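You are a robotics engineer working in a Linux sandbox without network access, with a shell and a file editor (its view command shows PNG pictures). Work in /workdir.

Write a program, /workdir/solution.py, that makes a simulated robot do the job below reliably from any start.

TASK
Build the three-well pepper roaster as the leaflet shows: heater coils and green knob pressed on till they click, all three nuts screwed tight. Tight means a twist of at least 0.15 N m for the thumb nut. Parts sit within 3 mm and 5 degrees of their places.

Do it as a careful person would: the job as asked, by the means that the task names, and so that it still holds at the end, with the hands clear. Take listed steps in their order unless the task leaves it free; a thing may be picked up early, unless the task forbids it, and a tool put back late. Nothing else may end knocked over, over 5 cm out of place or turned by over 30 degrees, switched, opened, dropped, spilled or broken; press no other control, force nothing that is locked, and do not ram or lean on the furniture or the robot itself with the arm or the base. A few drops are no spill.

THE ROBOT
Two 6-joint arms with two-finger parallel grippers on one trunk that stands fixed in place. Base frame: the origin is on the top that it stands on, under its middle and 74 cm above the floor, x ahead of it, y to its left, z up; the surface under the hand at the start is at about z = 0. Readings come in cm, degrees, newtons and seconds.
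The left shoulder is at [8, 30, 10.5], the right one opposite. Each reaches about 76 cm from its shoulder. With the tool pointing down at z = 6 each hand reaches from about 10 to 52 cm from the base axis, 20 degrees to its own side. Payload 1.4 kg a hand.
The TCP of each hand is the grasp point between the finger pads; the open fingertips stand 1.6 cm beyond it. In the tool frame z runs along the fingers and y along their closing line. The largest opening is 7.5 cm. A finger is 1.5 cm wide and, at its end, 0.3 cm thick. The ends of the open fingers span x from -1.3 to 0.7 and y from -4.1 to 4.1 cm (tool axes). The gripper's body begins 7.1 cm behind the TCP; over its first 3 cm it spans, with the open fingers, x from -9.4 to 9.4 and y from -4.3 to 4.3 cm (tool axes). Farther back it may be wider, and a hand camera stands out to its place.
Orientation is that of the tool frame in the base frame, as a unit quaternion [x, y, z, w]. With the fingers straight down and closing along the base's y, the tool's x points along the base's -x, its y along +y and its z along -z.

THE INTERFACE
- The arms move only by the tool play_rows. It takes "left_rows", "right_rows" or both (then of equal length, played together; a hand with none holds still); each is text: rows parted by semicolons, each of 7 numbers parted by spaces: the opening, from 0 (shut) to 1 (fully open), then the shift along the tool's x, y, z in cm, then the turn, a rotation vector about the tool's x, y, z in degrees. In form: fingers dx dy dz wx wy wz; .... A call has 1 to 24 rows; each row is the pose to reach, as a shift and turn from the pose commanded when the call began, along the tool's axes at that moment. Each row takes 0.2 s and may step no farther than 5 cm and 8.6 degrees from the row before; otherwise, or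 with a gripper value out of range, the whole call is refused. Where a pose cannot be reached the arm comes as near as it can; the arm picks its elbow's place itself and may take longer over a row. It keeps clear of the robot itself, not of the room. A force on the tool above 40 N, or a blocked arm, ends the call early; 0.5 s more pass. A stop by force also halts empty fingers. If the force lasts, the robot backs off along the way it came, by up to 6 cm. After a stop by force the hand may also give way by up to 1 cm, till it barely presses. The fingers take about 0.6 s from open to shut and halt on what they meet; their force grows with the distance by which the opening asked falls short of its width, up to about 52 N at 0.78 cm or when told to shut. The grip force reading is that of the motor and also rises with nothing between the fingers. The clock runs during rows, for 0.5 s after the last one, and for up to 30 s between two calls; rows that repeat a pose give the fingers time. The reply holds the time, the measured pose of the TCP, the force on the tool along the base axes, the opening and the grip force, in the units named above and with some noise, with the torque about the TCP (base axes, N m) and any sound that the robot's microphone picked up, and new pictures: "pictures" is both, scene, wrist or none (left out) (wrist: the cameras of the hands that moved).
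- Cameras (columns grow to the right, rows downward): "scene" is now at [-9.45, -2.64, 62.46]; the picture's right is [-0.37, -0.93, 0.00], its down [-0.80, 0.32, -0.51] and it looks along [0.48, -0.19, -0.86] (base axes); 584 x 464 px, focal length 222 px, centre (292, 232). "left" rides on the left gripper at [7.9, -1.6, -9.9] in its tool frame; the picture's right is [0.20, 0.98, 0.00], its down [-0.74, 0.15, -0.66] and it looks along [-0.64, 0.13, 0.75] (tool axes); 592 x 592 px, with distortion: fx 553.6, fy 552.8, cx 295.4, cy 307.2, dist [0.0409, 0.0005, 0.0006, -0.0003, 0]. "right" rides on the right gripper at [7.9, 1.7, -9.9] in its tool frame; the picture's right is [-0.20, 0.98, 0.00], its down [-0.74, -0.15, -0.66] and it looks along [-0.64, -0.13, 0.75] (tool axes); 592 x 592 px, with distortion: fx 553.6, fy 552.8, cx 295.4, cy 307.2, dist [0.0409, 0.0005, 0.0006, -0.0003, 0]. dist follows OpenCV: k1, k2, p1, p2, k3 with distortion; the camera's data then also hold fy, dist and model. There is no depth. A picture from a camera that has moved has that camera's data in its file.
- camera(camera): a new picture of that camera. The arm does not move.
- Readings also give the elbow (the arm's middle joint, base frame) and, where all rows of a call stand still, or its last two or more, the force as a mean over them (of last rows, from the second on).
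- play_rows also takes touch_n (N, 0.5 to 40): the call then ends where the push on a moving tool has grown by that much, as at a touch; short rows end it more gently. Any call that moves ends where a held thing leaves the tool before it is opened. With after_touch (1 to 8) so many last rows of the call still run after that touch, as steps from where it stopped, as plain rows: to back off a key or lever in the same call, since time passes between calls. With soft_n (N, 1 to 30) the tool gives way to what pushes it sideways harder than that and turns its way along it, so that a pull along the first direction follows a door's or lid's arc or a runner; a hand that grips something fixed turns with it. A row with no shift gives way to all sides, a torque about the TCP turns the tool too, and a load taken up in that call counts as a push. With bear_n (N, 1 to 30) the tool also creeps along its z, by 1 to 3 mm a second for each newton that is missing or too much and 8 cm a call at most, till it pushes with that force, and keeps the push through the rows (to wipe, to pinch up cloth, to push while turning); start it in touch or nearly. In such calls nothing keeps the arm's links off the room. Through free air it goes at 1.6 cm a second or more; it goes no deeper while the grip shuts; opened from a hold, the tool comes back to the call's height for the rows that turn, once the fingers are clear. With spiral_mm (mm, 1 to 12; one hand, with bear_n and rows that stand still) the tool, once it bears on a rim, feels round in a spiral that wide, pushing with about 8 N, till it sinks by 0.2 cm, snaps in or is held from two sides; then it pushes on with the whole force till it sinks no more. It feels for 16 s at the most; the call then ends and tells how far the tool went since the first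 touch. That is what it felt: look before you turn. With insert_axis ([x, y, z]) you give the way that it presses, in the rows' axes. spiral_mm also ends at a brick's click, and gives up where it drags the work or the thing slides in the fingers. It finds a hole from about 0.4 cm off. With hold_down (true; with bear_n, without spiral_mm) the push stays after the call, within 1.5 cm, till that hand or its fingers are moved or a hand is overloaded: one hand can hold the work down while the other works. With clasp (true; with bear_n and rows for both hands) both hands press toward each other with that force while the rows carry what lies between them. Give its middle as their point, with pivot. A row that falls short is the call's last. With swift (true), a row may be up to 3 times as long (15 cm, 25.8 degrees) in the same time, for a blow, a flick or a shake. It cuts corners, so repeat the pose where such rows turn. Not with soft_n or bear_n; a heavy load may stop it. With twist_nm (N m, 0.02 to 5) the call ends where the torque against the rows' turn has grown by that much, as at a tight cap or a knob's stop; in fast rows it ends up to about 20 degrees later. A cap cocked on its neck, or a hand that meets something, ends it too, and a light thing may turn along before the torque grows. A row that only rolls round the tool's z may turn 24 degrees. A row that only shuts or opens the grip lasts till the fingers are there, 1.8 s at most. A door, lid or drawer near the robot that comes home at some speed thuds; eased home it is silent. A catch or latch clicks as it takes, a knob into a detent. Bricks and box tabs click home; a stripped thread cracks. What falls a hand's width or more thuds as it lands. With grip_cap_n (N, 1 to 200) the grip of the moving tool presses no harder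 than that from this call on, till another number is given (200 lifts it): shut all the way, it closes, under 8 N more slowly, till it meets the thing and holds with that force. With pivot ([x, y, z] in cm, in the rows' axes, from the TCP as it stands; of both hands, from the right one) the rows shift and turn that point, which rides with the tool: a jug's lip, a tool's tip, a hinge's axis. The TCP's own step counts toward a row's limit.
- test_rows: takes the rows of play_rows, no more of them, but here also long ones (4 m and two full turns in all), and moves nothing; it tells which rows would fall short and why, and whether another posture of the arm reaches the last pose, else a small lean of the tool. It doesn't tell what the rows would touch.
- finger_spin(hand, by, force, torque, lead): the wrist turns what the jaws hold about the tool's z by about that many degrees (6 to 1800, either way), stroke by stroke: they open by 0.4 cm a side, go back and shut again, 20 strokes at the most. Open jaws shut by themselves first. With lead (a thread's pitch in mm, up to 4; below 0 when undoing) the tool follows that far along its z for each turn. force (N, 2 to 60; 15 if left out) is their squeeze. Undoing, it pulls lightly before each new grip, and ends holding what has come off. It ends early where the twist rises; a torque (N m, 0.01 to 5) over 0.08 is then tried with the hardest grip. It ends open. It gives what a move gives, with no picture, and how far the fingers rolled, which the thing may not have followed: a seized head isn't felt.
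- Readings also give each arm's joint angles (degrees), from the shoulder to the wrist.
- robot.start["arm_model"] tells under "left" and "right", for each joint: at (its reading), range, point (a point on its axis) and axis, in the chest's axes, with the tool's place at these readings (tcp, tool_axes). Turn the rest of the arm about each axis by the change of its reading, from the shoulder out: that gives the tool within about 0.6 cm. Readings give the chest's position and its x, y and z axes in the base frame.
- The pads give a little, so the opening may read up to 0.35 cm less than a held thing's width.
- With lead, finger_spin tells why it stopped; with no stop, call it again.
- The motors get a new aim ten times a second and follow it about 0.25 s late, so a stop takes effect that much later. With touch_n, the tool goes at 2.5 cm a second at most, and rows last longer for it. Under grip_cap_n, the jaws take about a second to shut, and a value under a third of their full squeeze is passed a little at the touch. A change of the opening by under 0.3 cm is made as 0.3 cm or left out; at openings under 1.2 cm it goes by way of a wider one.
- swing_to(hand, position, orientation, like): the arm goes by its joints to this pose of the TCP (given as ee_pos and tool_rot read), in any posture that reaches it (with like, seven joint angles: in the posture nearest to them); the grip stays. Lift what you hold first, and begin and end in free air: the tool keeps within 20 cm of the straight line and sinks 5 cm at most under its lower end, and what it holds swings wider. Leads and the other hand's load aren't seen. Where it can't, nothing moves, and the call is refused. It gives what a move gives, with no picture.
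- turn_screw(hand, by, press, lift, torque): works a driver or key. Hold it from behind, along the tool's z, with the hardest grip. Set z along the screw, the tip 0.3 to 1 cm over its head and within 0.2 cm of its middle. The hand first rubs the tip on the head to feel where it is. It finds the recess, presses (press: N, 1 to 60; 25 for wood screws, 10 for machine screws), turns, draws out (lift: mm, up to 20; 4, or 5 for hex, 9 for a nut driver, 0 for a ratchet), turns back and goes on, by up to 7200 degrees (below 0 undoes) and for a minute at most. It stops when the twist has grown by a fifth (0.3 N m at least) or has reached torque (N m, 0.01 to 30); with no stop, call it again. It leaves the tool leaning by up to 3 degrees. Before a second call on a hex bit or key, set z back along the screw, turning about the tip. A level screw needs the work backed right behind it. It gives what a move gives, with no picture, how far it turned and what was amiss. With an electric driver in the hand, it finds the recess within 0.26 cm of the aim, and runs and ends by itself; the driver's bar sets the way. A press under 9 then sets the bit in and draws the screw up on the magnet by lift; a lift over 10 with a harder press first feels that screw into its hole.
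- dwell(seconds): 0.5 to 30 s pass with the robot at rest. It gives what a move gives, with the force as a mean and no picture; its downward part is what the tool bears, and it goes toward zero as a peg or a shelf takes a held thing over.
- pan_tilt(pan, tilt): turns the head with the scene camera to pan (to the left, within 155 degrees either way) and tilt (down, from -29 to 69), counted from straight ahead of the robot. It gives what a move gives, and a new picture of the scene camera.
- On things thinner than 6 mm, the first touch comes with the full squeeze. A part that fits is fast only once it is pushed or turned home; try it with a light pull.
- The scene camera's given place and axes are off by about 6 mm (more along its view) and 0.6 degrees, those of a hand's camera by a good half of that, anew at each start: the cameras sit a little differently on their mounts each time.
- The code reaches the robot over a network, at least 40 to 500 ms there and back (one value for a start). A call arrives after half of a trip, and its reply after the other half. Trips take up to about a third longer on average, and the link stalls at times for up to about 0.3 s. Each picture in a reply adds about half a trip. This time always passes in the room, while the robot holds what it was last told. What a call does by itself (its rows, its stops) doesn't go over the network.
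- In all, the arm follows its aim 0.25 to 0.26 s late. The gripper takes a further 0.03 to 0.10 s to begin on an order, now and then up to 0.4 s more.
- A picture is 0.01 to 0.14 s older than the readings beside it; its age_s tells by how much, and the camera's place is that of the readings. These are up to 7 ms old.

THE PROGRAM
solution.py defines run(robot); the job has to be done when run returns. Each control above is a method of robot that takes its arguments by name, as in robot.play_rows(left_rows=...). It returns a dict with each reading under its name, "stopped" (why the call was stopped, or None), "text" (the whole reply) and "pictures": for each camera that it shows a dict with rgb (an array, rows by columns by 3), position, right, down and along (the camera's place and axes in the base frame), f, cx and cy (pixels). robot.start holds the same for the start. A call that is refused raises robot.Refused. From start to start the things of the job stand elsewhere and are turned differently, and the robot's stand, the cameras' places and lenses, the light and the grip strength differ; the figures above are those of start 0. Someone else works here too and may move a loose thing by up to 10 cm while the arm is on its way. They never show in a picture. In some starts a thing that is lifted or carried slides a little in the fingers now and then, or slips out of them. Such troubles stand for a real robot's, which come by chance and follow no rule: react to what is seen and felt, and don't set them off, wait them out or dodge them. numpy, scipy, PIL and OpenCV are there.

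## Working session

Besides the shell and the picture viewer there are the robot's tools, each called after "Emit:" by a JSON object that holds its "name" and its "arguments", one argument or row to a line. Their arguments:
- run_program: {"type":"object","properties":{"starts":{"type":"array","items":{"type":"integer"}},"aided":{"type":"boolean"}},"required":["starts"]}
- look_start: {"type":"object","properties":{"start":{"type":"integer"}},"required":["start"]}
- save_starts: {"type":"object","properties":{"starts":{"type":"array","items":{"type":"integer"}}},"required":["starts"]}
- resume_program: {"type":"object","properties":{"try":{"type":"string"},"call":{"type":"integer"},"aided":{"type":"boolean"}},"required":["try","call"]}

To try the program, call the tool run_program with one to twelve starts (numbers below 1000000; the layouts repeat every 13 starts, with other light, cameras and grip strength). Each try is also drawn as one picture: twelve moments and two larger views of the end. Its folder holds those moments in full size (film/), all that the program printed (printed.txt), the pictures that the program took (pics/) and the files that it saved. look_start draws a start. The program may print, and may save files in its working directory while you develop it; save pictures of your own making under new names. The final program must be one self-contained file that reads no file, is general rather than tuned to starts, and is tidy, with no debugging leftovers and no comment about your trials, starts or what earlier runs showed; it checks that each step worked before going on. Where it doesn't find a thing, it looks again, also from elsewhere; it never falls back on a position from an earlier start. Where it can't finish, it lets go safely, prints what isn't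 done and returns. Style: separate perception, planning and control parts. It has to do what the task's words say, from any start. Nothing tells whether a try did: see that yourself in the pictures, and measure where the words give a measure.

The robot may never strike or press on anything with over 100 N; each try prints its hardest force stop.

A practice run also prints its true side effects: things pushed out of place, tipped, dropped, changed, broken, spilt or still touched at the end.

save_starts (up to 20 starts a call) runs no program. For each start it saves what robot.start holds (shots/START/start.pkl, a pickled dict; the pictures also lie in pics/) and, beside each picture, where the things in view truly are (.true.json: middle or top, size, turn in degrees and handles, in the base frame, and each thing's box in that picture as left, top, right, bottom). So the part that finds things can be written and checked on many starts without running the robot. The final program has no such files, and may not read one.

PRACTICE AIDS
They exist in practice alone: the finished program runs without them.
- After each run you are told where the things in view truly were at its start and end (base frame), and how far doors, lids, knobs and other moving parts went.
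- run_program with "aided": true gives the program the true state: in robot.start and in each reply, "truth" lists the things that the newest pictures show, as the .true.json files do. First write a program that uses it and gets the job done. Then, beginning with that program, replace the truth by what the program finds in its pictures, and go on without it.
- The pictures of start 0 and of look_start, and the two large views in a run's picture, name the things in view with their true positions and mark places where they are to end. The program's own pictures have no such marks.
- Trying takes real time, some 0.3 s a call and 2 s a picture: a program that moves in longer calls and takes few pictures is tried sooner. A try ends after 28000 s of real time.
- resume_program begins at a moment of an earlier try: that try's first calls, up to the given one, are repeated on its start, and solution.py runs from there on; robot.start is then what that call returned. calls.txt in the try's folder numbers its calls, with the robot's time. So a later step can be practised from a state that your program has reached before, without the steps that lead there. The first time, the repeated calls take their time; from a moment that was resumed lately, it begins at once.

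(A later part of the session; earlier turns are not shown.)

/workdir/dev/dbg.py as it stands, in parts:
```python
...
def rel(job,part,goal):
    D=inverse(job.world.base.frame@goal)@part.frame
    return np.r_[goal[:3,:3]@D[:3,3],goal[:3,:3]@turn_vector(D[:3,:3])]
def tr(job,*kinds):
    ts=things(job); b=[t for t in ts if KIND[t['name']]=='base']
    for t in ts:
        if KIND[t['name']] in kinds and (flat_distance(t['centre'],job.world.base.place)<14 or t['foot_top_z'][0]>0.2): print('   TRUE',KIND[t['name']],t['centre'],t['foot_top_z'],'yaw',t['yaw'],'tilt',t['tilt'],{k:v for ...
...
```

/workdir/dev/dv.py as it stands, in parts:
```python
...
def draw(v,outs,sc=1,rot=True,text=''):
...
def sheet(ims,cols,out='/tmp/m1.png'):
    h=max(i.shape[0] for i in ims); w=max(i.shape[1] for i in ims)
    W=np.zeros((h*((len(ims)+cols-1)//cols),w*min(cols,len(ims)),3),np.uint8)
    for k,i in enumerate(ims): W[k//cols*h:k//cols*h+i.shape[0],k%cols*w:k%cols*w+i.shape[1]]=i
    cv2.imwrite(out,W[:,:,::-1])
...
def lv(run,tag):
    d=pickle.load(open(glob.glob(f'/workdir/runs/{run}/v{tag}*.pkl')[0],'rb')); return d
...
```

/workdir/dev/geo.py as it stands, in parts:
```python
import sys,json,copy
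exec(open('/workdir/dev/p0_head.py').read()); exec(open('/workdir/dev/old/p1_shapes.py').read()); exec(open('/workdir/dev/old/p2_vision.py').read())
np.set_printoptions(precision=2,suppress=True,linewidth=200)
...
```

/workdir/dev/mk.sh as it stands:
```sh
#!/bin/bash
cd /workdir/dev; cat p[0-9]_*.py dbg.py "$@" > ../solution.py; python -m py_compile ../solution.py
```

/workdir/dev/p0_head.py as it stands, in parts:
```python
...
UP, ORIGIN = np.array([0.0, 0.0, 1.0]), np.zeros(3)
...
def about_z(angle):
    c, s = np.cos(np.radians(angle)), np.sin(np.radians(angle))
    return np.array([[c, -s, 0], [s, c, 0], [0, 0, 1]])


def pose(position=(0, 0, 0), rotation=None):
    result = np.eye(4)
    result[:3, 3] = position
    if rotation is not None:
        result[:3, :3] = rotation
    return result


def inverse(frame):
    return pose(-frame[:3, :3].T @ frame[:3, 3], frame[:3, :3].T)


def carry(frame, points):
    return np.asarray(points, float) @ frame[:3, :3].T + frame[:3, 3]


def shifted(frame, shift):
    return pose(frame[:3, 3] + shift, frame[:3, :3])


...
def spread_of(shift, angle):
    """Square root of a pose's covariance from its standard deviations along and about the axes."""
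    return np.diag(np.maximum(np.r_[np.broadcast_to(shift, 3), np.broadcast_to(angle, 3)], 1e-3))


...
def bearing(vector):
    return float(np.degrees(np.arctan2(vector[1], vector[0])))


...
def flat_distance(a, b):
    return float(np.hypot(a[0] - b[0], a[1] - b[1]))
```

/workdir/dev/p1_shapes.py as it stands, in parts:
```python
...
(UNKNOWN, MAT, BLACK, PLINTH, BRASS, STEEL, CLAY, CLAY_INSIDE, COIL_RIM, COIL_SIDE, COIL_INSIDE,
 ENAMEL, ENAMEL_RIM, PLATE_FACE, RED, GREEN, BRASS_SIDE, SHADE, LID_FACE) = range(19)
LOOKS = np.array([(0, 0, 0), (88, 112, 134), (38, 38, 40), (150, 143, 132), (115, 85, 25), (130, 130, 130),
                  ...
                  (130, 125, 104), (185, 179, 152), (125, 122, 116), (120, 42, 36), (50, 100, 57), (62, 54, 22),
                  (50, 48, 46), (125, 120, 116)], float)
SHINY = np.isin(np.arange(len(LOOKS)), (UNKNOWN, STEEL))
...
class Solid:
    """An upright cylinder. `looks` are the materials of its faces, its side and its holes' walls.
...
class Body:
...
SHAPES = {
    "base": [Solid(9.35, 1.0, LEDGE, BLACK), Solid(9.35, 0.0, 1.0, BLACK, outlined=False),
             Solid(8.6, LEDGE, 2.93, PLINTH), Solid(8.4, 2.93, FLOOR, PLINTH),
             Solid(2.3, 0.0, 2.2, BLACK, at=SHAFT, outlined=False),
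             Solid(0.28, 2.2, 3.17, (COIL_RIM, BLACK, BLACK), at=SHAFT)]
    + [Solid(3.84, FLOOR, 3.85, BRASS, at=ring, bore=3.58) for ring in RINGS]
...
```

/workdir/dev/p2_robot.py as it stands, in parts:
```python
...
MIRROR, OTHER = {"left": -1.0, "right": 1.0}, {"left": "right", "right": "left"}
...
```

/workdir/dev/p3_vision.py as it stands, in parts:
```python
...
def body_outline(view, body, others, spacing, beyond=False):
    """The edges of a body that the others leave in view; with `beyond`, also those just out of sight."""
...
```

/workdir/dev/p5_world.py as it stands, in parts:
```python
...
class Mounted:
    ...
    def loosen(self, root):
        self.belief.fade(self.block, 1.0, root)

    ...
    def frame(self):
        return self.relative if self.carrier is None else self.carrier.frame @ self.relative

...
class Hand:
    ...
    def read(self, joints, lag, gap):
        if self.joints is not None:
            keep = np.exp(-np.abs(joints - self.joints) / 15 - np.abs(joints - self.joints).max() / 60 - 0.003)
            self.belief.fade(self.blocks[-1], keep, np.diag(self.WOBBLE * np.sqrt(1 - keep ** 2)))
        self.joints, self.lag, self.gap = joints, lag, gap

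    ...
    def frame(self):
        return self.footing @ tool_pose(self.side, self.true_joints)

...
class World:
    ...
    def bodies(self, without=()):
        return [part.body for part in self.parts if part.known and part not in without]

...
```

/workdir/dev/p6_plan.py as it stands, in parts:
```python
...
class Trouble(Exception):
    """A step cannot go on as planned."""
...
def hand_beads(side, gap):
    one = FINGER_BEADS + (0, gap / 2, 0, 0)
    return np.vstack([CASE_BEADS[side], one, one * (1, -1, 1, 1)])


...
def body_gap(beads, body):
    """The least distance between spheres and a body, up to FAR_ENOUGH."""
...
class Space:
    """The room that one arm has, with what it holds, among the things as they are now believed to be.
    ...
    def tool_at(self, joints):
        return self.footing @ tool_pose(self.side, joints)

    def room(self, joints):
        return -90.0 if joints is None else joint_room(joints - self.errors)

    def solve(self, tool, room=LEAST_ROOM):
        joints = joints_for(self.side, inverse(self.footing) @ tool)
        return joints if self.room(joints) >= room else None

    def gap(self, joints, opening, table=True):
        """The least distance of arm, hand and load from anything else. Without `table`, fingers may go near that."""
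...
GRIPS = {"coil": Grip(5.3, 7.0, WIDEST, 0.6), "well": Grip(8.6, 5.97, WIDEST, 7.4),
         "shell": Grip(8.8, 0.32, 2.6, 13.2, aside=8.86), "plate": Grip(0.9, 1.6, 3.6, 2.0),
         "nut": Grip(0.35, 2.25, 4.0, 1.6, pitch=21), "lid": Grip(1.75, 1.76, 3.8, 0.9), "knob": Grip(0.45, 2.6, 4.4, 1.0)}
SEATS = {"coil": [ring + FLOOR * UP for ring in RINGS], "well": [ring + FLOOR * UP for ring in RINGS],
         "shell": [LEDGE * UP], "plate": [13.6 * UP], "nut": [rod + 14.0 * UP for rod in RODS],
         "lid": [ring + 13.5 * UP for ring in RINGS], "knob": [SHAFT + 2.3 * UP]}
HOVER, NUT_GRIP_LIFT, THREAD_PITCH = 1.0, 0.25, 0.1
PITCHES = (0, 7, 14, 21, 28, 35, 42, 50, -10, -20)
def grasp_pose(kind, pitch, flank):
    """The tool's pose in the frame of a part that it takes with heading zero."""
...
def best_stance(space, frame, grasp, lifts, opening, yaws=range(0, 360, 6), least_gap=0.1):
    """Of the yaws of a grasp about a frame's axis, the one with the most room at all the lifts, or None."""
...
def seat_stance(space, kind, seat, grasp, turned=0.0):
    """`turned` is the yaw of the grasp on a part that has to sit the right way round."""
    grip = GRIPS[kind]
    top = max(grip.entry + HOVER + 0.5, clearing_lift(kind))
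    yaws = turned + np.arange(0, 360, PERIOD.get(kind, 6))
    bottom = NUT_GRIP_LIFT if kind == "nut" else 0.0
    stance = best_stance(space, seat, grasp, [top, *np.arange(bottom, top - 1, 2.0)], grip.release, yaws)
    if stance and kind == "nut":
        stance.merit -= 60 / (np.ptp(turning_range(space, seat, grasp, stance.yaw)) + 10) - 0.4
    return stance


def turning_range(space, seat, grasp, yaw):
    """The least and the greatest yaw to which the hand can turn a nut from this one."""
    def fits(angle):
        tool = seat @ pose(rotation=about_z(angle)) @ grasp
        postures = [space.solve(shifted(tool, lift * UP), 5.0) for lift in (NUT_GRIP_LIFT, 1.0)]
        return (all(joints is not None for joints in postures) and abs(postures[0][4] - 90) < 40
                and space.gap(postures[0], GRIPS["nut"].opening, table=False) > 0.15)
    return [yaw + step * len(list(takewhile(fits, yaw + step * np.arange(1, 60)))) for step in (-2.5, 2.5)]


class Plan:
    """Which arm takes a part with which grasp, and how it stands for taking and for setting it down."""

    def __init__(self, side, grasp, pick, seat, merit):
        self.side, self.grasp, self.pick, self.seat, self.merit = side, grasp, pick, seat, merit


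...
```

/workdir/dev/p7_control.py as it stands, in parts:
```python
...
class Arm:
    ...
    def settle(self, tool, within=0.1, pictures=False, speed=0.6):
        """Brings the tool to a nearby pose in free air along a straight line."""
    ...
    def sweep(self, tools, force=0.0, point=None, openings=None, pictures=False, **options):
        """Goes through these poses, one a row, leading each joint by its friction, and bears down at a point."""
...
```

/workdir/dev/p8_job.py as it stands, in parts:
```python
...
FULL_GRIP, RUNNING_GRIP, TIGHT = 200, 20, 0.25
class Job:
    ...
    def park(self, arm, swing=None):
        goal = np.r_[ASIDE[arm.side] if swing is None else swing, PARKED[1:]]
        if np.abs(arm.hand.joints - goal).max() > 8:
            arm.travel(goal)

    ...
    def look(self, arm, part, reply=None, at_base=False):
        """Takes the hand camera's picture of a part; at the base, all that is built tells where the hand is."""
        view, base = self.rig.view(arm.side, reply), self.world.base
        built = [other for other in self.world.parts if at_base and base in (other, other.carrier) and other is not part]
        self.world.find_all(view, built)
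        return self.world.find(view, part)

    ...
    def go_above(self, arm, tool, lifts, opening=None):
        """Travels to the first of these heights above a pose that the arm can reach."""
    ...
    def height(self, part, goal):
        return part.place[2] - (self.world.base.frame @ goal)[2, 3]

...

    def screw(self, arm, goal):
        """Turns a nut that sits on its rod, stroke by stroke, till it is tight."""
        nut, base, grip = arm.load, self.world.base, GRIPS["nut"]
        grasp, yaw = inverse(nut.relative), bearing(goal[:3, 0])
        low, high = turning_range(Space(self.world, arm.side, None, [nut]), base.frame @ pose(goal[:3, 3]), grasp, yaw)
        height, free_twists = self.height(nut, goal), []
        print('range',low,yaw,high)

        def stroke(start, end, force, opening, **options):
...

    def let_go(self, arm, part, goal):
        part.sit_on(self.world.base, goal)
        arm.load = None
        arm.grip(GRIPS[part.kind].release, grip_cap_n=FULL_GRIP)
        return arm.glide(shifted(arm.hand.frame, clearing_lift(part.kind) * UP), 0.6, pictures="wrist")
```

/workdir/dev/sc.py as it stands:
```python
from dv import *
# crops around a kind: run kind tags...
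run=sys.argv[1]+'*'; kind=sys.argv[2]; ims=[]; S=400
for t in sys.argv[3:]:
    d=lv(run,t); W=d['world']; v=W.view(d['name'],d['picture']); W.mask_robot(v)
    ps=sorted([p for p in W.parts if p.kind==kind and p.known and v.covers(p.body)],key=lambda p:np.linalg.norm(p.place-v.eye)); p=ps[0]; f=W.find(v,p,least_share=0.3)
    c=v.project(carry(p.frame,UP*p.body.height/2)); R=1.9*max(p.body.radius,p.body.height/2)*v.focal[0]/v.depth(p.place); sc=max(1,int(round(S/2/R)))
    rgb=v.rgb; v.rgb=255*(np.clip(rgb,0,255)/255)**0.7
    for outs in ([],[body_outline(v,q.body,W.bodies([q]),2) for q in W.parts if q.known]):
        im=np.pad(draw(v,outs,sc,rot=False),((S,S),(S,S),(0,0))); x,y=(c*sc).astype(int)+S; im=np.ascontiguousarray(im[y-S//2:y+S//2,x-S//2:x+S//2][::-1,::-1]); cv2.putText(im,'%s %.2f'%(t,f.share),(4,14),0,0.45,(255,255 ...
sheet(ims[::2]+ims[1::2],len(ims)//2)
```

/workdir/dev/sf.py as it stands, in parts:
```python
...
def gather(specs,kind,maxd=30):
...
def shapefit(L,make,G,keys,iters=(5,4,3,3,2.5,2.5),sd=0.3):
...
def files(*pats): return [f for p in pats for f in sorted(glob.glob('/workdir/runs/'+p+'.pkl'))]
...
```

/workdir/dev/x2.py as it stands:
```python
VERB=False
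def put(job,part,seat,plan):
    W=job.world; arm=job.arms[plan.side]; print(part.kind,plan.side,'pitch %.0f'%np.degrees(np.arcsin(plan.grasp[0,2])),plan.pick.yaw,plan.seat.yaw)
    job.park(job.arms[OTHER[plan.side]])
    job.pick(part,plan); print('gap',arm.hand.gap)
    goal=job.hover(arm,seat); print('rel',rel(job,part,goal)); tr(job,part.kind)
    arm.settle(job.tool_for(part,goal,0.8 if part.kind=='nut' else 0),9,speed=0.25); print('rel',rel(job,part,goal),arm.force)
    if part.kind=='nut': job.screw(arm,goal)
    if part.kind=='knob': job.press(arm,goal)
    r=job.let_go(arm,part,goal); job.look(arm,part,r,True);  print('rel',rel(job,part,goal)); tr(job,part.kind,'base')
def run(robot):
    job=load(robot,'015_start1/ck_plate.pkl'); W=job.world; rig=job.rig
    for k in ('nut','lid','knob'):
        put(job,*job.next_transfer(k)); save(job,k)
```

Emit:
{"name": "resume_program", "arguments": {
  "try": "015_start1",
  "call": 193,
  "aided": true
}}

```text
start 1: the program crashed; ended at 1083 s after 217 calls; force stops 0; side effects: pr nut is still touched; picture: runs/020_start1/film.png
truly, at the start (base frame, cm): roaster base middle [28.4, -15.0, 7.8], turned -90.0 degrees; clay well middle [42.5, 1.4, 5.6], turned -103.0 degrees; clay well middle [43.6, 11.3, 5.6], turned -101.0 degrees; clay well middle [38.6, 20.8, 5.6], turned -77.0 degrees; roaster shell middle [38.5, -40.3, 5.6], turned -109.0 degrees; roaster top plate middle [18.6, -54.0, 1.4], turned -68.0 degrees; well lid middle [14.7, 1.0, 1.6], turned -125.0 degrees; well lid middle [19.0, 11.0, 1.6], turned -99.0 degrees; well lid middle [10.8, 11.4, 1.6], turned -91.0 degrees; heater coil middle [28.4, 2.2, 3.7], turned -82.0 degrees; heater coil middle [31.4, 12.1,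 3.7], turned -91.0 degrees; heater coil middle [29.2, 23.5, 3.7], turned -90.0 degrees; thumb nut middle [12.8, -16.1, 0.7], turned -78.0 degrees; thumb nut middle [13.9, -28.8, 0.7], turned -118.0 degrees; thumb nut middle [22.3, -33.5, 0.7], turned -109.0 degrees; green knob middle [13.5, -8.2, 0.9], turned -83.0 degrees
truly, at the end (base frame, cm): roaster base middle [28.4, -15.0, 7.8], turned -90.0 degrees; clay well middle [35.1, -15.1, 8.8], turned -126.0 degrees; clay well middle [28.3, -19.0, 8.8], turned -110.0 degrees; clay well middle [28.3, -11.0, 8.8], turned -121.0 degrees; roaster shell middle [30.4, -15.0, 8.0], turned -68.0 degrees; roaster top plate middle [30.5, -15.0, 15.0], turned 150.0 degrees; well lid middle [14.7, 1.0, 1.6], turned -125.0 degrees; well lid middle [19.0, 11.0, 1.6], turned -99.0 degrees; well lid middle [10.8, 11.4, 1.6], turned -91.0 degrees; heater coil middle [35.1, -15.0, 6.9], turned -138.0 degrees; thumb nut middle [12.8, -16.1, 0.7], turned -78.0 degrees; thumb nut middle [34.0, -21.1, 15.0], turned 46.0 degrees; thumb nut middle [22.3, -33.5, 0.7], turned -109.0 degrees; green knob middle [13.5, -8.2, 0.9], turned -83.0 degrees; leaflet middle [59.0, -2.4, 13.3], turned -90.0 degrees
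0.47 free 0.08 [-0.01] 0.46700355269840976
13 h 0.46 free 0.08 [-0.04] 0.45797577539567413
14 h 0.45 free 0.08 [-0.01] 0.4489479980929385
   TRUE nut [34.0, -21.1, 15.2] [14.5, 15.9] yaw 77.0 tilt 0 
15 h 0.44 free 0.08 [-0.05] 0.4403101655971984
16 h 0.43 free 0.08 [0.01] 0.431282388298186
17 h 0.42 free 0.08 [-0.04] 0.4222546109991754
   TRUE nut [34.0, -21.1, 15.1] [14.4, 15.8] yaw -14.0 tilt 0 
18 h 0.42 free 0.08 [0.] 0.4193011489552596
19 h 0.41 free 0.08 [0.01] 0.4102733716485858
20 h 0.40 free 0.08 [-0.04] 0.401245594341912
   TRUE nut [34.0, -21.1, 15.1] [14.4, 15.8] yaw -104.0 tilt 0 
21 h 0.39 free 0.08 [-0.04] 0.3900616089161968
22 h 0.38 free 0.07 [-0.01] 0.3810338316113846
23 h 0.37 free 0.07 [-0.03] 0.3720060543065724
   TRUE nut [34.0, -21.1, 15.1] [14.4, 15.8] yaw 166.0 tilt 0 
24 h 0.36 free 0.07 [-0.02] 0.3626740246292339
25 h 0.35 free 0.07 [-0.01] 0.3536462473279691
26 h 0.34 free 0.07 [0.01] 0.3446184700267043
   TRUE nut [34.0, -21.1, 15.1] [14.4, 15.8] yaw 76.0 tilt 0 
27 h 0.33 free 0.07 [-0.03] 0.3322410371552138
28 h 0.32 free 0.07 [0.] 0.3232132598441666
29 h 0.31 free 0.07 [0.02] 0.3141854825331194
   TRUE nut [34.0, -21.1, 15.0] [14.3, 15.7] yaw -13.0 tilt 0 
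30 h 0.31 free 0.07 [-0.01] 0.3141386164693998
31 h 0.31 free 0.07 [0.01] 0.3051108391550823
32 h 0.30 free 0.07 [-0.02] 0.2960830618407666
   TRUE nut [34.0, -21.1, 15.0] [14.3, 15.7] yaw -104.0 tilt 0 
33 h 0.29 free 0.07 [-0.01] 0.28859023800007044
34 h 0.28 free 0.06 [0.] 0.27956246068136714
35 h 0.27 free 0.07 [0.01] 0.2705346833626656
   TRUE nut [34.0, -21.1, 15.0] [14.3, 15.7] yaw 167.0 tilt 0 
36 h 0.26 free 0.06 [0.] 0.26344024088990636
37 h 0.25 free 0.07 [0.01] 0.25441246357443426
38 h 0.25 free 0.07 [0.] 0.24538468625896215
   TRUE nut [34.0, -21.1, 15.0] [14.3, 15.7] yaw 77.0 tilt 0 
39 h 0.23 free 0.07 [-0.01] 0.2334119010500686
Traceback (most recent call last):
  File "solution.py", line 1719, in run
    put(job,*job.next_transfer(k)); save(job,k)
    ~~~^^^^^^^^^^^^^^^^^^^^^^^^^^^
  File "solution.py", line 1713, in put
    if part.kind=='nut': job.screw(arm,goal)
                         ~~~~~~~~~^^^^^^^^^^
  File "solution.py", line 1626, in screw
    raise Trouble("the nut did not get tight")
<run_path>.Trouble: the nut did not get tight
```

```bash
cd /workdir/dev; head -8 ../runs/020_start1/printed.txt; cat > t5.py <<'E'
from dv import *
d=lv('020*','20[2-9]'); W=d['world']; part=[p for p in W.parts if p.carrier is W.hands['right']][0]
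sp=Space(W,'right',None,[part]); seat=W.base.frame@pose(SEATS['nut'][2]); g=inverse(part.relative); y=bearing((inverse(W.base.frame)@part.frame)[:3,0]); print(g)
for a in np.arange(y-90,y+90,15):
    q=sp.solve(shifted(seat@pose(rotation=about_z(a))@g,0.25*UP),-20); print(a,q,sp.room(q),sp.gap(q,4,False),[round(body_gap(np.c_[carry(sp.tool_at(q),hand_beads('right',4)[:,:3]),hand_beads('right',4)[:,3]],b),2) for b in sp.bodies[:6]])
E
python t5.py
```

```text
nut right pitch -20 342 612
gap 2.13
rel [-0.25  0.01  2.09 -0.5   0.17  0.18]
   TRUE nut [33.8, -21.0, 16.8] [16.1, 17.5] yaw 179.0 tilt 0 
rel [-0.07  0.03  0.8  -0.29 -0.12  0.15] [ 0.  -0.1 -0.8]
range -97.50000000000001 -90.00000000000001 -65.00000000000001
   TRUE nut [34.0, -21.1, 15.3] [14.6, 16.0] yaw 172.0 tilt 0 
0 h 0.60 free 0.03 [0.] 0.6045369338102606
[[-0.89  0.31 -0.33  0.33]
 [ 0.29  0.95  0.11 -0.11]
 [ 0.34  0.   -0.94  2.1 ]
 [ 0.    0.    0.    1.  ]]
-179.61606233554497 [  33.31  -14.94  115.65   67.22  105.25 -130.45] -16.37233085765604 0.5415494386831311 [np.float64(1.67), np.float64(1.04), np.float64(0.54), np.float64(3.09), np.float64(0.91), np.float64(1.53)]Traceback (most recent call last):
  File "/workdir/dev/t5.py", line 5, in <module>
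    q=sp.solve(shifted(seat@pose(rotation=about_z(a))@g,0.25*UP),-20); print(a,q,sp.room(q),sp.gap(q,4,False),[round(body_gap(np.c_[carry(sp.tool_at(q),hand_beads('right',4)[:,:3]),hand_beads('right',4)[:,3]],b),2) for b in sp.bodies[:6]])
                                                                                            ~~~~~~^^^^^^^^^^^
  File "/workdir/dev/p6_plan.py", line 98, in gap
    tool, capsules = self.tool_at(joints), arm_capsules(self.side, joints)
                     ~~~~~~~~~~~~^^^^^^^^
  File "/workdir/dev/p6_plan.py", line 87, in tool_at
    return self.footing @ tool_pose(self.side, joints)
                          ~~~~~~~~~^^^^^^^^^^^^^^^^^^^
  File "/workdir/dev/p2_robot.py", line 36, in tool_pose
    return linkage(side, joints)[0]
           ~~~~~~~^^^^^^^^^^^^^^
  File "/workdir/dev/p2_robot.py", line 22, in linkage
    swing = about_z(sign * joints[0])
                           ~~~~~~^^^
TypeError: 'NoneType' object is not subscriptable
```

```bash
cd /workdir/dev; python - <<'E'
s=open('p6_plan.py').read()
a=s.index("def turning_range"); b=s.index("class Plan:")
s=s[:a]+s[b:]
s=s.replace('''    stance = best_stance(space, seat, grasp, [top, *np.arange(bottom, top - 1, 2.0)], grip.release, yaws)
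    if stance and kind == "nut":
        stance.merit -= 60 / (np.ptp(turning_range(space, seat, grasp, stance.yaw)) + 10) - 0.4
    return stance
''','''    return best_stance(space, seat, grasp, [top, *np.arange(bottom, top - 1, 2.0)], grip.release, yaws)
''').replace('1.6, pitch=21)','1.6)')
s=s.rstrip()+'''


def plan_turning(spaces, seat):
    """The arm and grasp that turn a nut on this seat farthest in a stroke, with the stroke's first and last yaw."""
    found = []
    for space, pitch in product(spaces, PITCHES[1:6]):
        grasp = grasp_pose("nut", pitch, 0)

        def fits(yaw):
            tool = seat @ pose(rotation=about_z(yaw)) @ grasp
            postures = [space.solve(shifted(tool, lift * UP), 5.0) for lift in (NUT_GRIP_LIFT, 1.0, 2.5)]
            return (all(joints is not None for joints in postures) and abs(postures[0][4] - 90) < 40
                    and space.gap(postures[0], GRIPS["nut"].opening, table=False) > 0.15)
        stance = seat_stance(space, "nut", seat, grasp)
        if stance:
            first, last = (stance.yaw + step * len(list(takewhile(fits, stance.yaw + step * np.arange(1, 30))))
                           for step in (3.0, -3.0))
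            found.append((first - last - 1.5 * pitch, space.side, grasp, first, last))
    if not found:
        raise Trouble("no arm can turn the nut")
    return max(found, key=lambda choice: choice[0])[1:]


'''
open('p6_plan.py','w').write(s)
s=open('p8_job.py').read()
a=s.index("    def screw("); b=s.index("    def let_go(")
s=s[:a]+'''    def screw(self, nut):
        """Turns a nut that sits on its rod, stroke by stroke, till it is tight."""
        base, grip = self.world.base, GRIPS["nut"]
        goal = pose(min(SEATS["nut"], key=lambda seat: flat_distance(seat, nut.local[:3, 3])))
        side, grasp, first, last = plan_turning([Space(self.world, side, None, [nut], alone=True) for side in self.arms],
                                                base.frame @ goal)
        arm, free_twists = self.arms[side], []
        print('range',side,np.degrees(np.arcsin(grasp[0,2])),first,last)

        def tool(yaw):
            return base.frame @ goal @ pose(max(self.height(nut, goal), NUT_GRIP_LIFT) * UP, about_z(yaw)) @ grasp

        def stroke(start, end, force, opening, **options):
            count = 1 + int(abs(end - start) / 7.5)
            shares = np.r_[0.0, 0.4, np.arange(1, count), count - 0.4, count] / count
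            return arm.sweep([tool(start + share * (end - start)) for share in shares], force, nut.place, opening, **options)

        self.park(self.arms[OTHER[side]])
        middle = (first + last) / 2
        self.look(arm, nut, self.go_above(arm, tool(middle), (3.5, 2.5, 1.8), grip.opening), at_base=True)
        self.look(arm, nut, arm.settle(tool(middle), pictures="wrist", speed=0.4), at_base=True)
        yaw = middle
        for count in range(int(3600 / (first - last))):
            reply = stroke(yaw, first, 0.0, grip.opening, pictures="wrist" if count % 3 == 0 else False)
            if count % 3 == 0:
                self.look(arm, nut, reply, at_base=True)
                tr(self,'nut')
            arm.grip(0.0, grip_cap_n=FULL_GRIP)
            if arm.hand.gap < grip.width - 0.5:
                raise Trouble("the fingers missed the nut")
            yaw = first - 20
            stroke(first, yaw, 1.5, 0.0)
            free_twists.append(arm.twist)
            free = np.median(free_twists)
            twists = [arm.twist - free]
            while max(twists[-3:]) > 0.09 and max(twists) < TIGHT and yaw - 7 > last:
                stroke(yaw, yaw - 7, 1.5, 0.0)
                yaw -= 7
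                twists.append(arm.twist - free)
            print(count,'h %.2f free %.2f'%(self.height(nut,goal),free),np.array(twists))
            if max(twists) >= TIGHT and self.height(nut, goal) < 0.2:
                return arm
            stroke(yaw, last, 1.5, 0.0, grip_cap_n=RUNNING_GRIP)
            drop = np.clip(self.height(nut, goal), 0.0, (first - last) / 360 * THREAD_PITCH)
            nut.local, yaw = shifted(nut.local, -drop * UP), last
            nut.loosen(spread_of((0, 0, 0.03), 0))
            arm.grip(grip.opening)
        raise Trouble("the nut did not get tight")

'''+s[b:]
open('p8_job.py','w').write(s)
s=open('x2.py').read()
s=s.replace("    if part.kind=='nut': job.screw(arm,goal)\n","")
s=s.replace("    r=job.let_go(arm,part,goal);","""    if part.kind=='nut':
        r=job.let_go(arm,part,shifted(goal,0.65*UP)); part.loosen(spread_of((0,0,0.2),0)); job.look(arm,part,r,True); print('rel',rel(job,part,goal)); tr(job,'nut')
        arm=job.screw(part)
    r=job.let_go(arm,part,goal);""")
open('x2.py','w').write(s)
E
./mk.sh x2.py
```

```text
(no output)
```

Emit:
{"name": "resume_program", "arguments": {
  "try": "015_start1",
  "call": 193,
  "aided": true
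}}

```text
start 1: the program crashed; ended at 1165 s after 153 calls; force stops 1, the hardest at 41 N; side effects: pr knob is still touched; picture: runs/021_start1/film.png
truly, at the start (base frame, cm): roaster base middle [28.4, -15.0, 7.8], turned -90.0 degrees; clay well middle [42.5, 1.4, 5.6], turned -103.0 degrees; clay well middle [43.6, 11.3, 5.6], turned -101.0 degrees; clay well middle [38.6, 20.8, 5.6], turned -77.0 degrees; roaster shell middle [38.5, -40.3, 5.6], turned -109.0 degrees; roaster top plate middle [18.6, -54.0, 1.4], turned -68.0 degrees; well lid middle [14.7, 1.0, 1.6], turned -125.0 degrees; well lid middle [19.0, 11.0, 1.6], turned -99.0 degrees; well lid middle [10.8, 11.4, 1.6], turned -91.0 degrees; heater coil middle [28.4, 2.2, 3.7], turned -82.0 degrees; heater coil middle [31.4, 12.1, 3.7], turned -91.0 degrees; heater coil middle [29.2, 23.5, 3.7], turned -90.0 degrees; thumb nut middle [12.8, -16.1, 0.7], turned -78.0 degrees; thumb nut middle [13.9, -28.8, 0.7], turned -118.0 degrees; thumb nut middle [22.3, -33.5, 0.7], turned -109.0 degrees; green knob middle [13.5, -8.2, 0.9], turned -83.0 degrees
truly, at the end (base frame, cm): roaster base middle [28.4, -15.0, 7.8], turned -90.0 degrees; clay well middle [35.1, -15.0, 8.8], turned -126.0 degrees; clay well middle [28.3, -19.0, 8.8], turned -110.0 degrees; clay well middle [28.3, -11.0, 8.8], turned -121.0 degrees; roaster shell middle [30.5, -15.0, 8.0], turned -68.0 degrees; roaster top plate middle [30.5, -15.1, 15.0], turned 150.0 degrees; well lid middle [28.3, -19.0, 15.3], turned -174.0 degrees; well lid middle [19.0, 11.0, 1.6], turned -99.0 degrees; well lid middle [10.8, 11.4, 1.6], turned -91.0 degrees; thumb nut middle [12.8, -16.1, 0.7], turned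 -78.0 degrees; thumb nut middle [34.0, -8.9, 14.7], turned -171.0 degrees; thumb nut middle [22.3, -33.5, 0.7], turned -109.0 degrees; green knob middle [19.5, -15.3, 3.9], turned -25.0 degrees; leaflet middle [59.0, -2.4, 13.3], turned -90.0 degrees
UE base [28.4, -15.0, 7.8] [0.0, 15.6] yaw -90.0 tilt 0 
   TRUE nut [34.0, -8.9, 14.7] [14.0, 15.4] yaw -171.0 tilt 0 
CHECKPOINT nut call 306 t 1017.3
lid right pitch 14 246 384
gap 1.66
rel [ 0.03  0.02  1.55 -0.21 -0.55 -0.02]
   TRUE lid [28.2, -19.0, 16.7] [15.1, 18.3] yaw -173.0 tilt 1 
rel [ 0.17 -0.06  0.2  -0.06 -0.5  -0.26] [2.  0.6 0.4]
rel [ 0.11 -0.04  0.09  0.04  0.22  0.  ]
   TRUE base [28.4, -15.0, 7.8] [0.0, 15.6] yaw -90.0 tilt 0 
   TRUE lid [28.3, -19.0, 15.3] [13.7, 16.9] yaw -174.0 tilt 0 
CHECKPOINT lid call 324 t 1089.9
knob right pitch -20 270 498
gap 2.52
rel [ 0.22 -0.07  1.5  -0.24 -0.23 -0.06]
   TRUE knob [19.1, -15.0, 4.7] [3.8, 5.6] yaw -25.0 tilt 1 
rel [ 0.38 -0.09  0.9  -0.29 -1.34  0.55] [-2.4 -1.9  5.7]
press 8 None [-2.7  2.1 19.3] 0.8787757813013486
press 15 None [-4.3  3.1 24.7] 0.8457293029398363
press 22 None [-2.8  1.1 30.5] 0.6304111615174235
press 28 None [-2.9  1.9 32.9] 0.571823494701547
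press 33 None [-0.7  2.4 36.1] 0.3726870302248777
press 38 None [-0.4 -0.4 38. ] 0.24607141864674364
  [346 t=1165] stops so far: 1, the hardest at 41 N | stopped in row 4 (right hand): the force on the tool passed its limit at 41 N (the readings are from after the stop); the commanded pose is now the measured one
Traceback (most recent call last):
  File "solution.py", line 1731, in run
    put(job,*job.next_transfer(k)); save(job,k)
    ~~~^^^^^^^^^^^^^^^^^^^^^^^^^^^
  File "solution.py", line 1723, in put
    if part.kind=='knob': job.press(arm,goal)
                          ~~~~~~~~~^^^^^^^^^^
  File "solution.py", line 1580, in press
    heard = arm.push(tool, part.place, np.r_[np.linspace(before, force, 4)[1:], force], 0.5).get("heard")
            ~~~~~~~~^^^^^^^^^^^^^^^^^^^^^^^^^^^^^^^^^^^^^^^^^^^^^^^^^^^^^^^^^^^^^^^^^^^^^^^^
  File "solution.py", line 1417, in push
    return self.play(self._bridged(aims), pictures=pictures)
           ~~~~~~~~~^^^^^^^^^^^^^^^^^^^^^^^^^^^^^^^^^^^^^^^^
  File "solution.py", line 1347, in play
    raise Trouble(f"the {self.side} arm was stopped: {reply['stopped']}")
<run_path>.Trouble: the right arm was stopped: stopped in row 4 (right hand): the force on the tool passed its limit at 41 N (the readings are from after the stop); the commanded pose is now the measured one
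```

```bash
cd /workdir/dev; head -34 ../runs/021_start1/printed.txt | grep -v TRUE; ls ../runs/021_start1/v3[0-4]* | xargs -n1 basename | tr '\n' ' '; python sc.py 021 knob 327 334 338 && cp /tmp/m1.png /tmp/m2.png; python sc.py 021 lid 309 318 324
```

```text
nut right pitch -20 342 636
gap 2.13
rel [ 0.03  0.07  1.99 -0.15 -0.04  0.26]
rel [-0.03 -0.06  0.51 -0.43  0.19  0.43] [-1.9 -0.7 -1.5]
rel [-0.01  0.    0.62 -0.01 -0.02 -0.  ]
range right 21.0 102.0 -27.0
0 h 0.66 free 0.09 [0.]
1 h 0.62 free 0.08 [-0.01]
2 h 0.59 free 0.07 [0.]
3 h 0.56 free 0.08 [0.01]
4 h 0.52 free 0.07 [-0.01]
5 h 0.49 free 0.07 [-0.01]
6 h 0.45 free 0.07 [0.06]
7 h 0.41 free 0.08 [0.04]
8 h 0.38 free 0.09 [0.01]
9 h 0.35 free 0.08 [-0.01]
10 h 0.31 free 0.07 [0.]
11 h 0.28 free 0.08 [0.]
12 h 0.25 free 0.07 [0.]
13 h 0.22 free 0.07 [-0.01]
14 h 0.18 free 0.07 [0.03]
15 h 0.15 free 0.08 [0.03]
16 h 0.11 free 0.07 [0.]
17 h 0.07 free 0.08 [0.29]
rel [-0.02  0.04  0.04 -0.02 -0.01  0.  ]
v306_right.pkl v307_right.pkl v308_right.pkl v309_right.pkl v310_right.pkl v315_right.pkl v316_right.pkl v318_right.pkl v319_right.pkl v320_right.pkl v324_right.pkl v325_right.pkl v326_right.pkl v327_right.pkl v328_right.pkl v333_right.pkl v334_right.pkl v335_right.pkl v336_right.pkl v337_right.pkl Traceback (most recent call last):
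  File "/workdir/dev/sc.py", line 5, in <module>
    d=lv(run,t); W=d['world']; v=W.view(d['name'],d['picture']); W.mask_robot(v)
  File "/workdir/dev/dv.py", line 38, in lv
    d=pickle.load(open(glob.glob(f'/workdir/runs/{run}/v{tag}*.pkl')[0],'rb')); return d
                       ~~~~~~~~~~~~~~~~~~~~~~~~~~~~~~~~~~~~~~~~~~~~~^^^
IndexError: list index out of range
```

```bash
cd /workdir/dev; python sc.py 021 knob 328 337 && cp /tmp/m1.png /tmp/m2.png; python sc.py 021 lid 310 320 && python -c "
import cv2,numpy as np
cv2.imwrite('/tmp/m1.png',np.hstack([cv2.imread('/tmp/m2.png'),cv2.imread('/tmp/m1.png')]))"
```

```text
(no output)
```

View /tmp/m1.png

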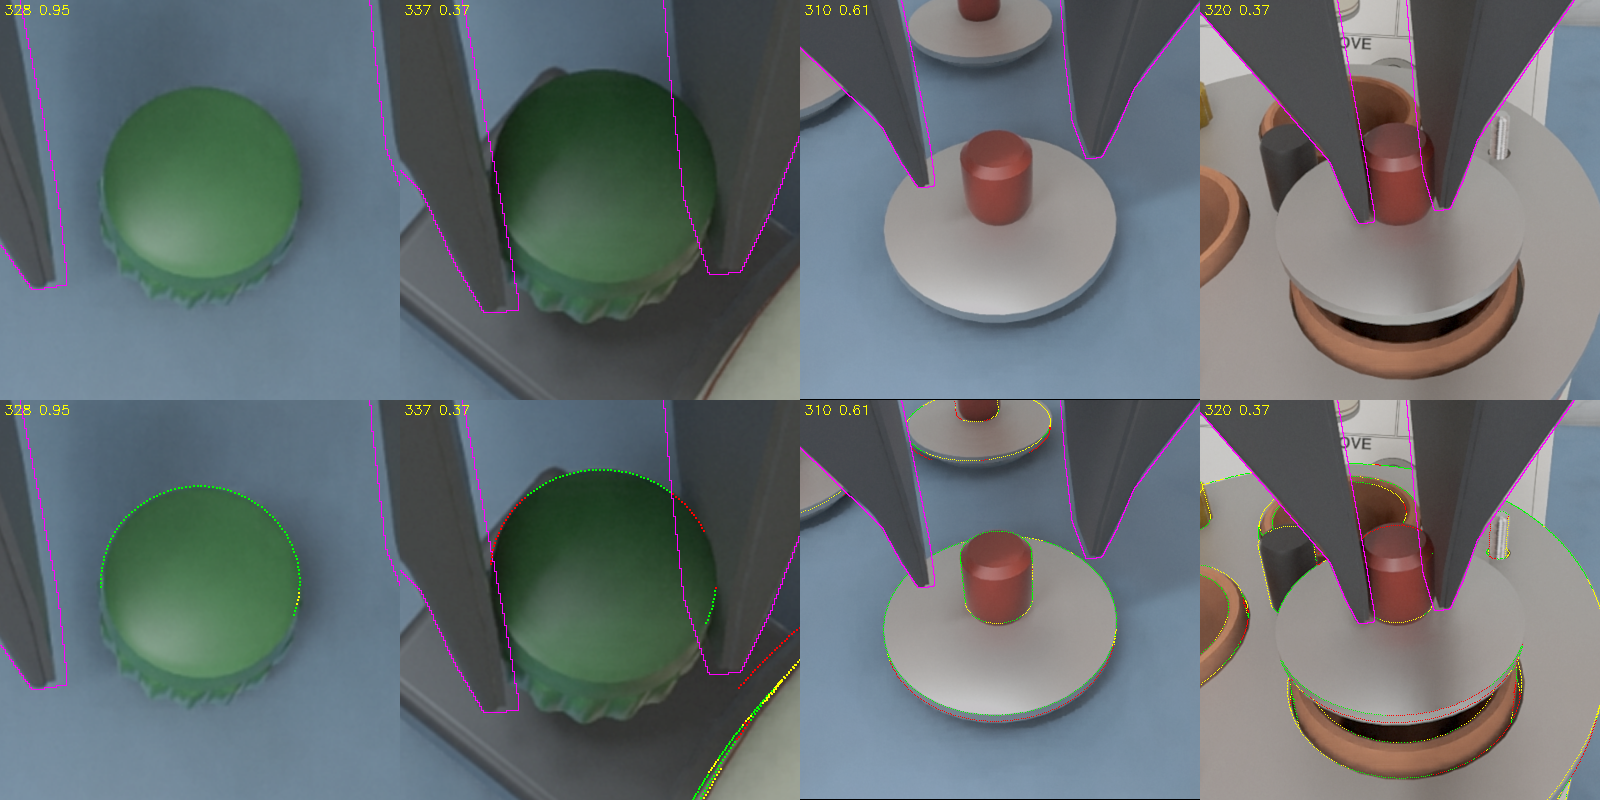

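```bash
cd /workdir/dev; python - <<'E'
s=open('p1_shapes.py').read()
s=s.replace("SHADE, LID_FACE) = range(19)","SHADE, LID_FACE, GREEN_SIDE) = range(20)").replace("(50, 48, 46), (125, 120, 116)]","(50, 48, 46), (125, 120, 116), (36, 66, 44)]")
open('p1_shapes.py','w').write(s)
E
cat > s1.py <<'E'
from sf import *
def lid(G): return [Solid(G['R'],G['z0'],G['z1'],LID_FACE),Solid(G['k'],G['k0'],G['k1'],RED),Solid(G['kt'],G['k1'],G['k2'],RED),Solid(1.0,G['z1'],G['k0'],LID_FACE,outlined=False),Solid(2.3,0,G['z0'],SHADE,outlined=False)]
G=dict(R=3.05,z0=0.8,z1=1.1,k=0.88,k0=1.62,k1=2.85,kt=0.72,k2=3.12); SHAPES['lid']=lid(G)
L=gather(files('021*/v30[7-9]*','021*/v3[12]*'),'lid',26); G=shapefit(L,lid,G,[k for k in G if k not in('R','z1')]); L1=L; G1=G
ims=[draw(e[0],[body_outline(e[0],Body(lid(G),e[1]),e[2],3)]) for e in L[-2:]]
def knob(G): return [Solid(G['R'],G['z1'],G['z2'],(GREEN,GREEN_SIDE,SHADE)),Solid(G['r'],G['z0'],G['z1'],GREEN_SIDE,rough=0.06)]
G=dict(R=1.25,z2=1.7,z1=1.2,r=1.3,z0=0.05); SHAPES['knob']=knob(G)
L=gather(files('021*/v32[5-9]*','021*/v33*'),'knob',26); G=shapefit(L,knob,G,['r','z1','z0'],sd=0.1)
for e in L: print(e[0].tag,(inverse(e[1])@e[0].frame)[:3,3])
sheet(ims[:1]+[draw(e[0],[body_outline(e[0],Body(knob(G),e[1]),e[2],3)]) for e in (L[0],L[-4])],3)
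E
python s1.py
```

```text
20 views; share [0.51 0.63 0.67 0.85] z0=0.960(0.012) k=0.872(0.002) k0=1.624(0.009) k1=3.111(0.010) kt=0.820(0.009) k2=3.181(0.011)
8 views; share [0.31 0.33 0.64 0.71] r=1.243(0.004) z1=1.300(0.087) z0=0.077(0.035)
/021_start1/v325_right.pkl [ 1.5   4.12 18.65]
/021_start1/v326_right.pkl [ 0.53  4.12 14.95]
/021_start1/v327_right.pkl [ 1.11  3.82 15.1 ]
/021_start1/v328_right.pkl [ 1.18  3.78 15.24]
/021_start1/v333_right.pkl [ 1.44  3.86 13.32]
/021_start1/v334_right.pkl [ 1.66  4.1  13.13]
/021_start1/v335_right.pkl [ 1.61  4.13 13.12]
/021_start1/v337_right.pkl [ 1.63  4.14 13.09]
```

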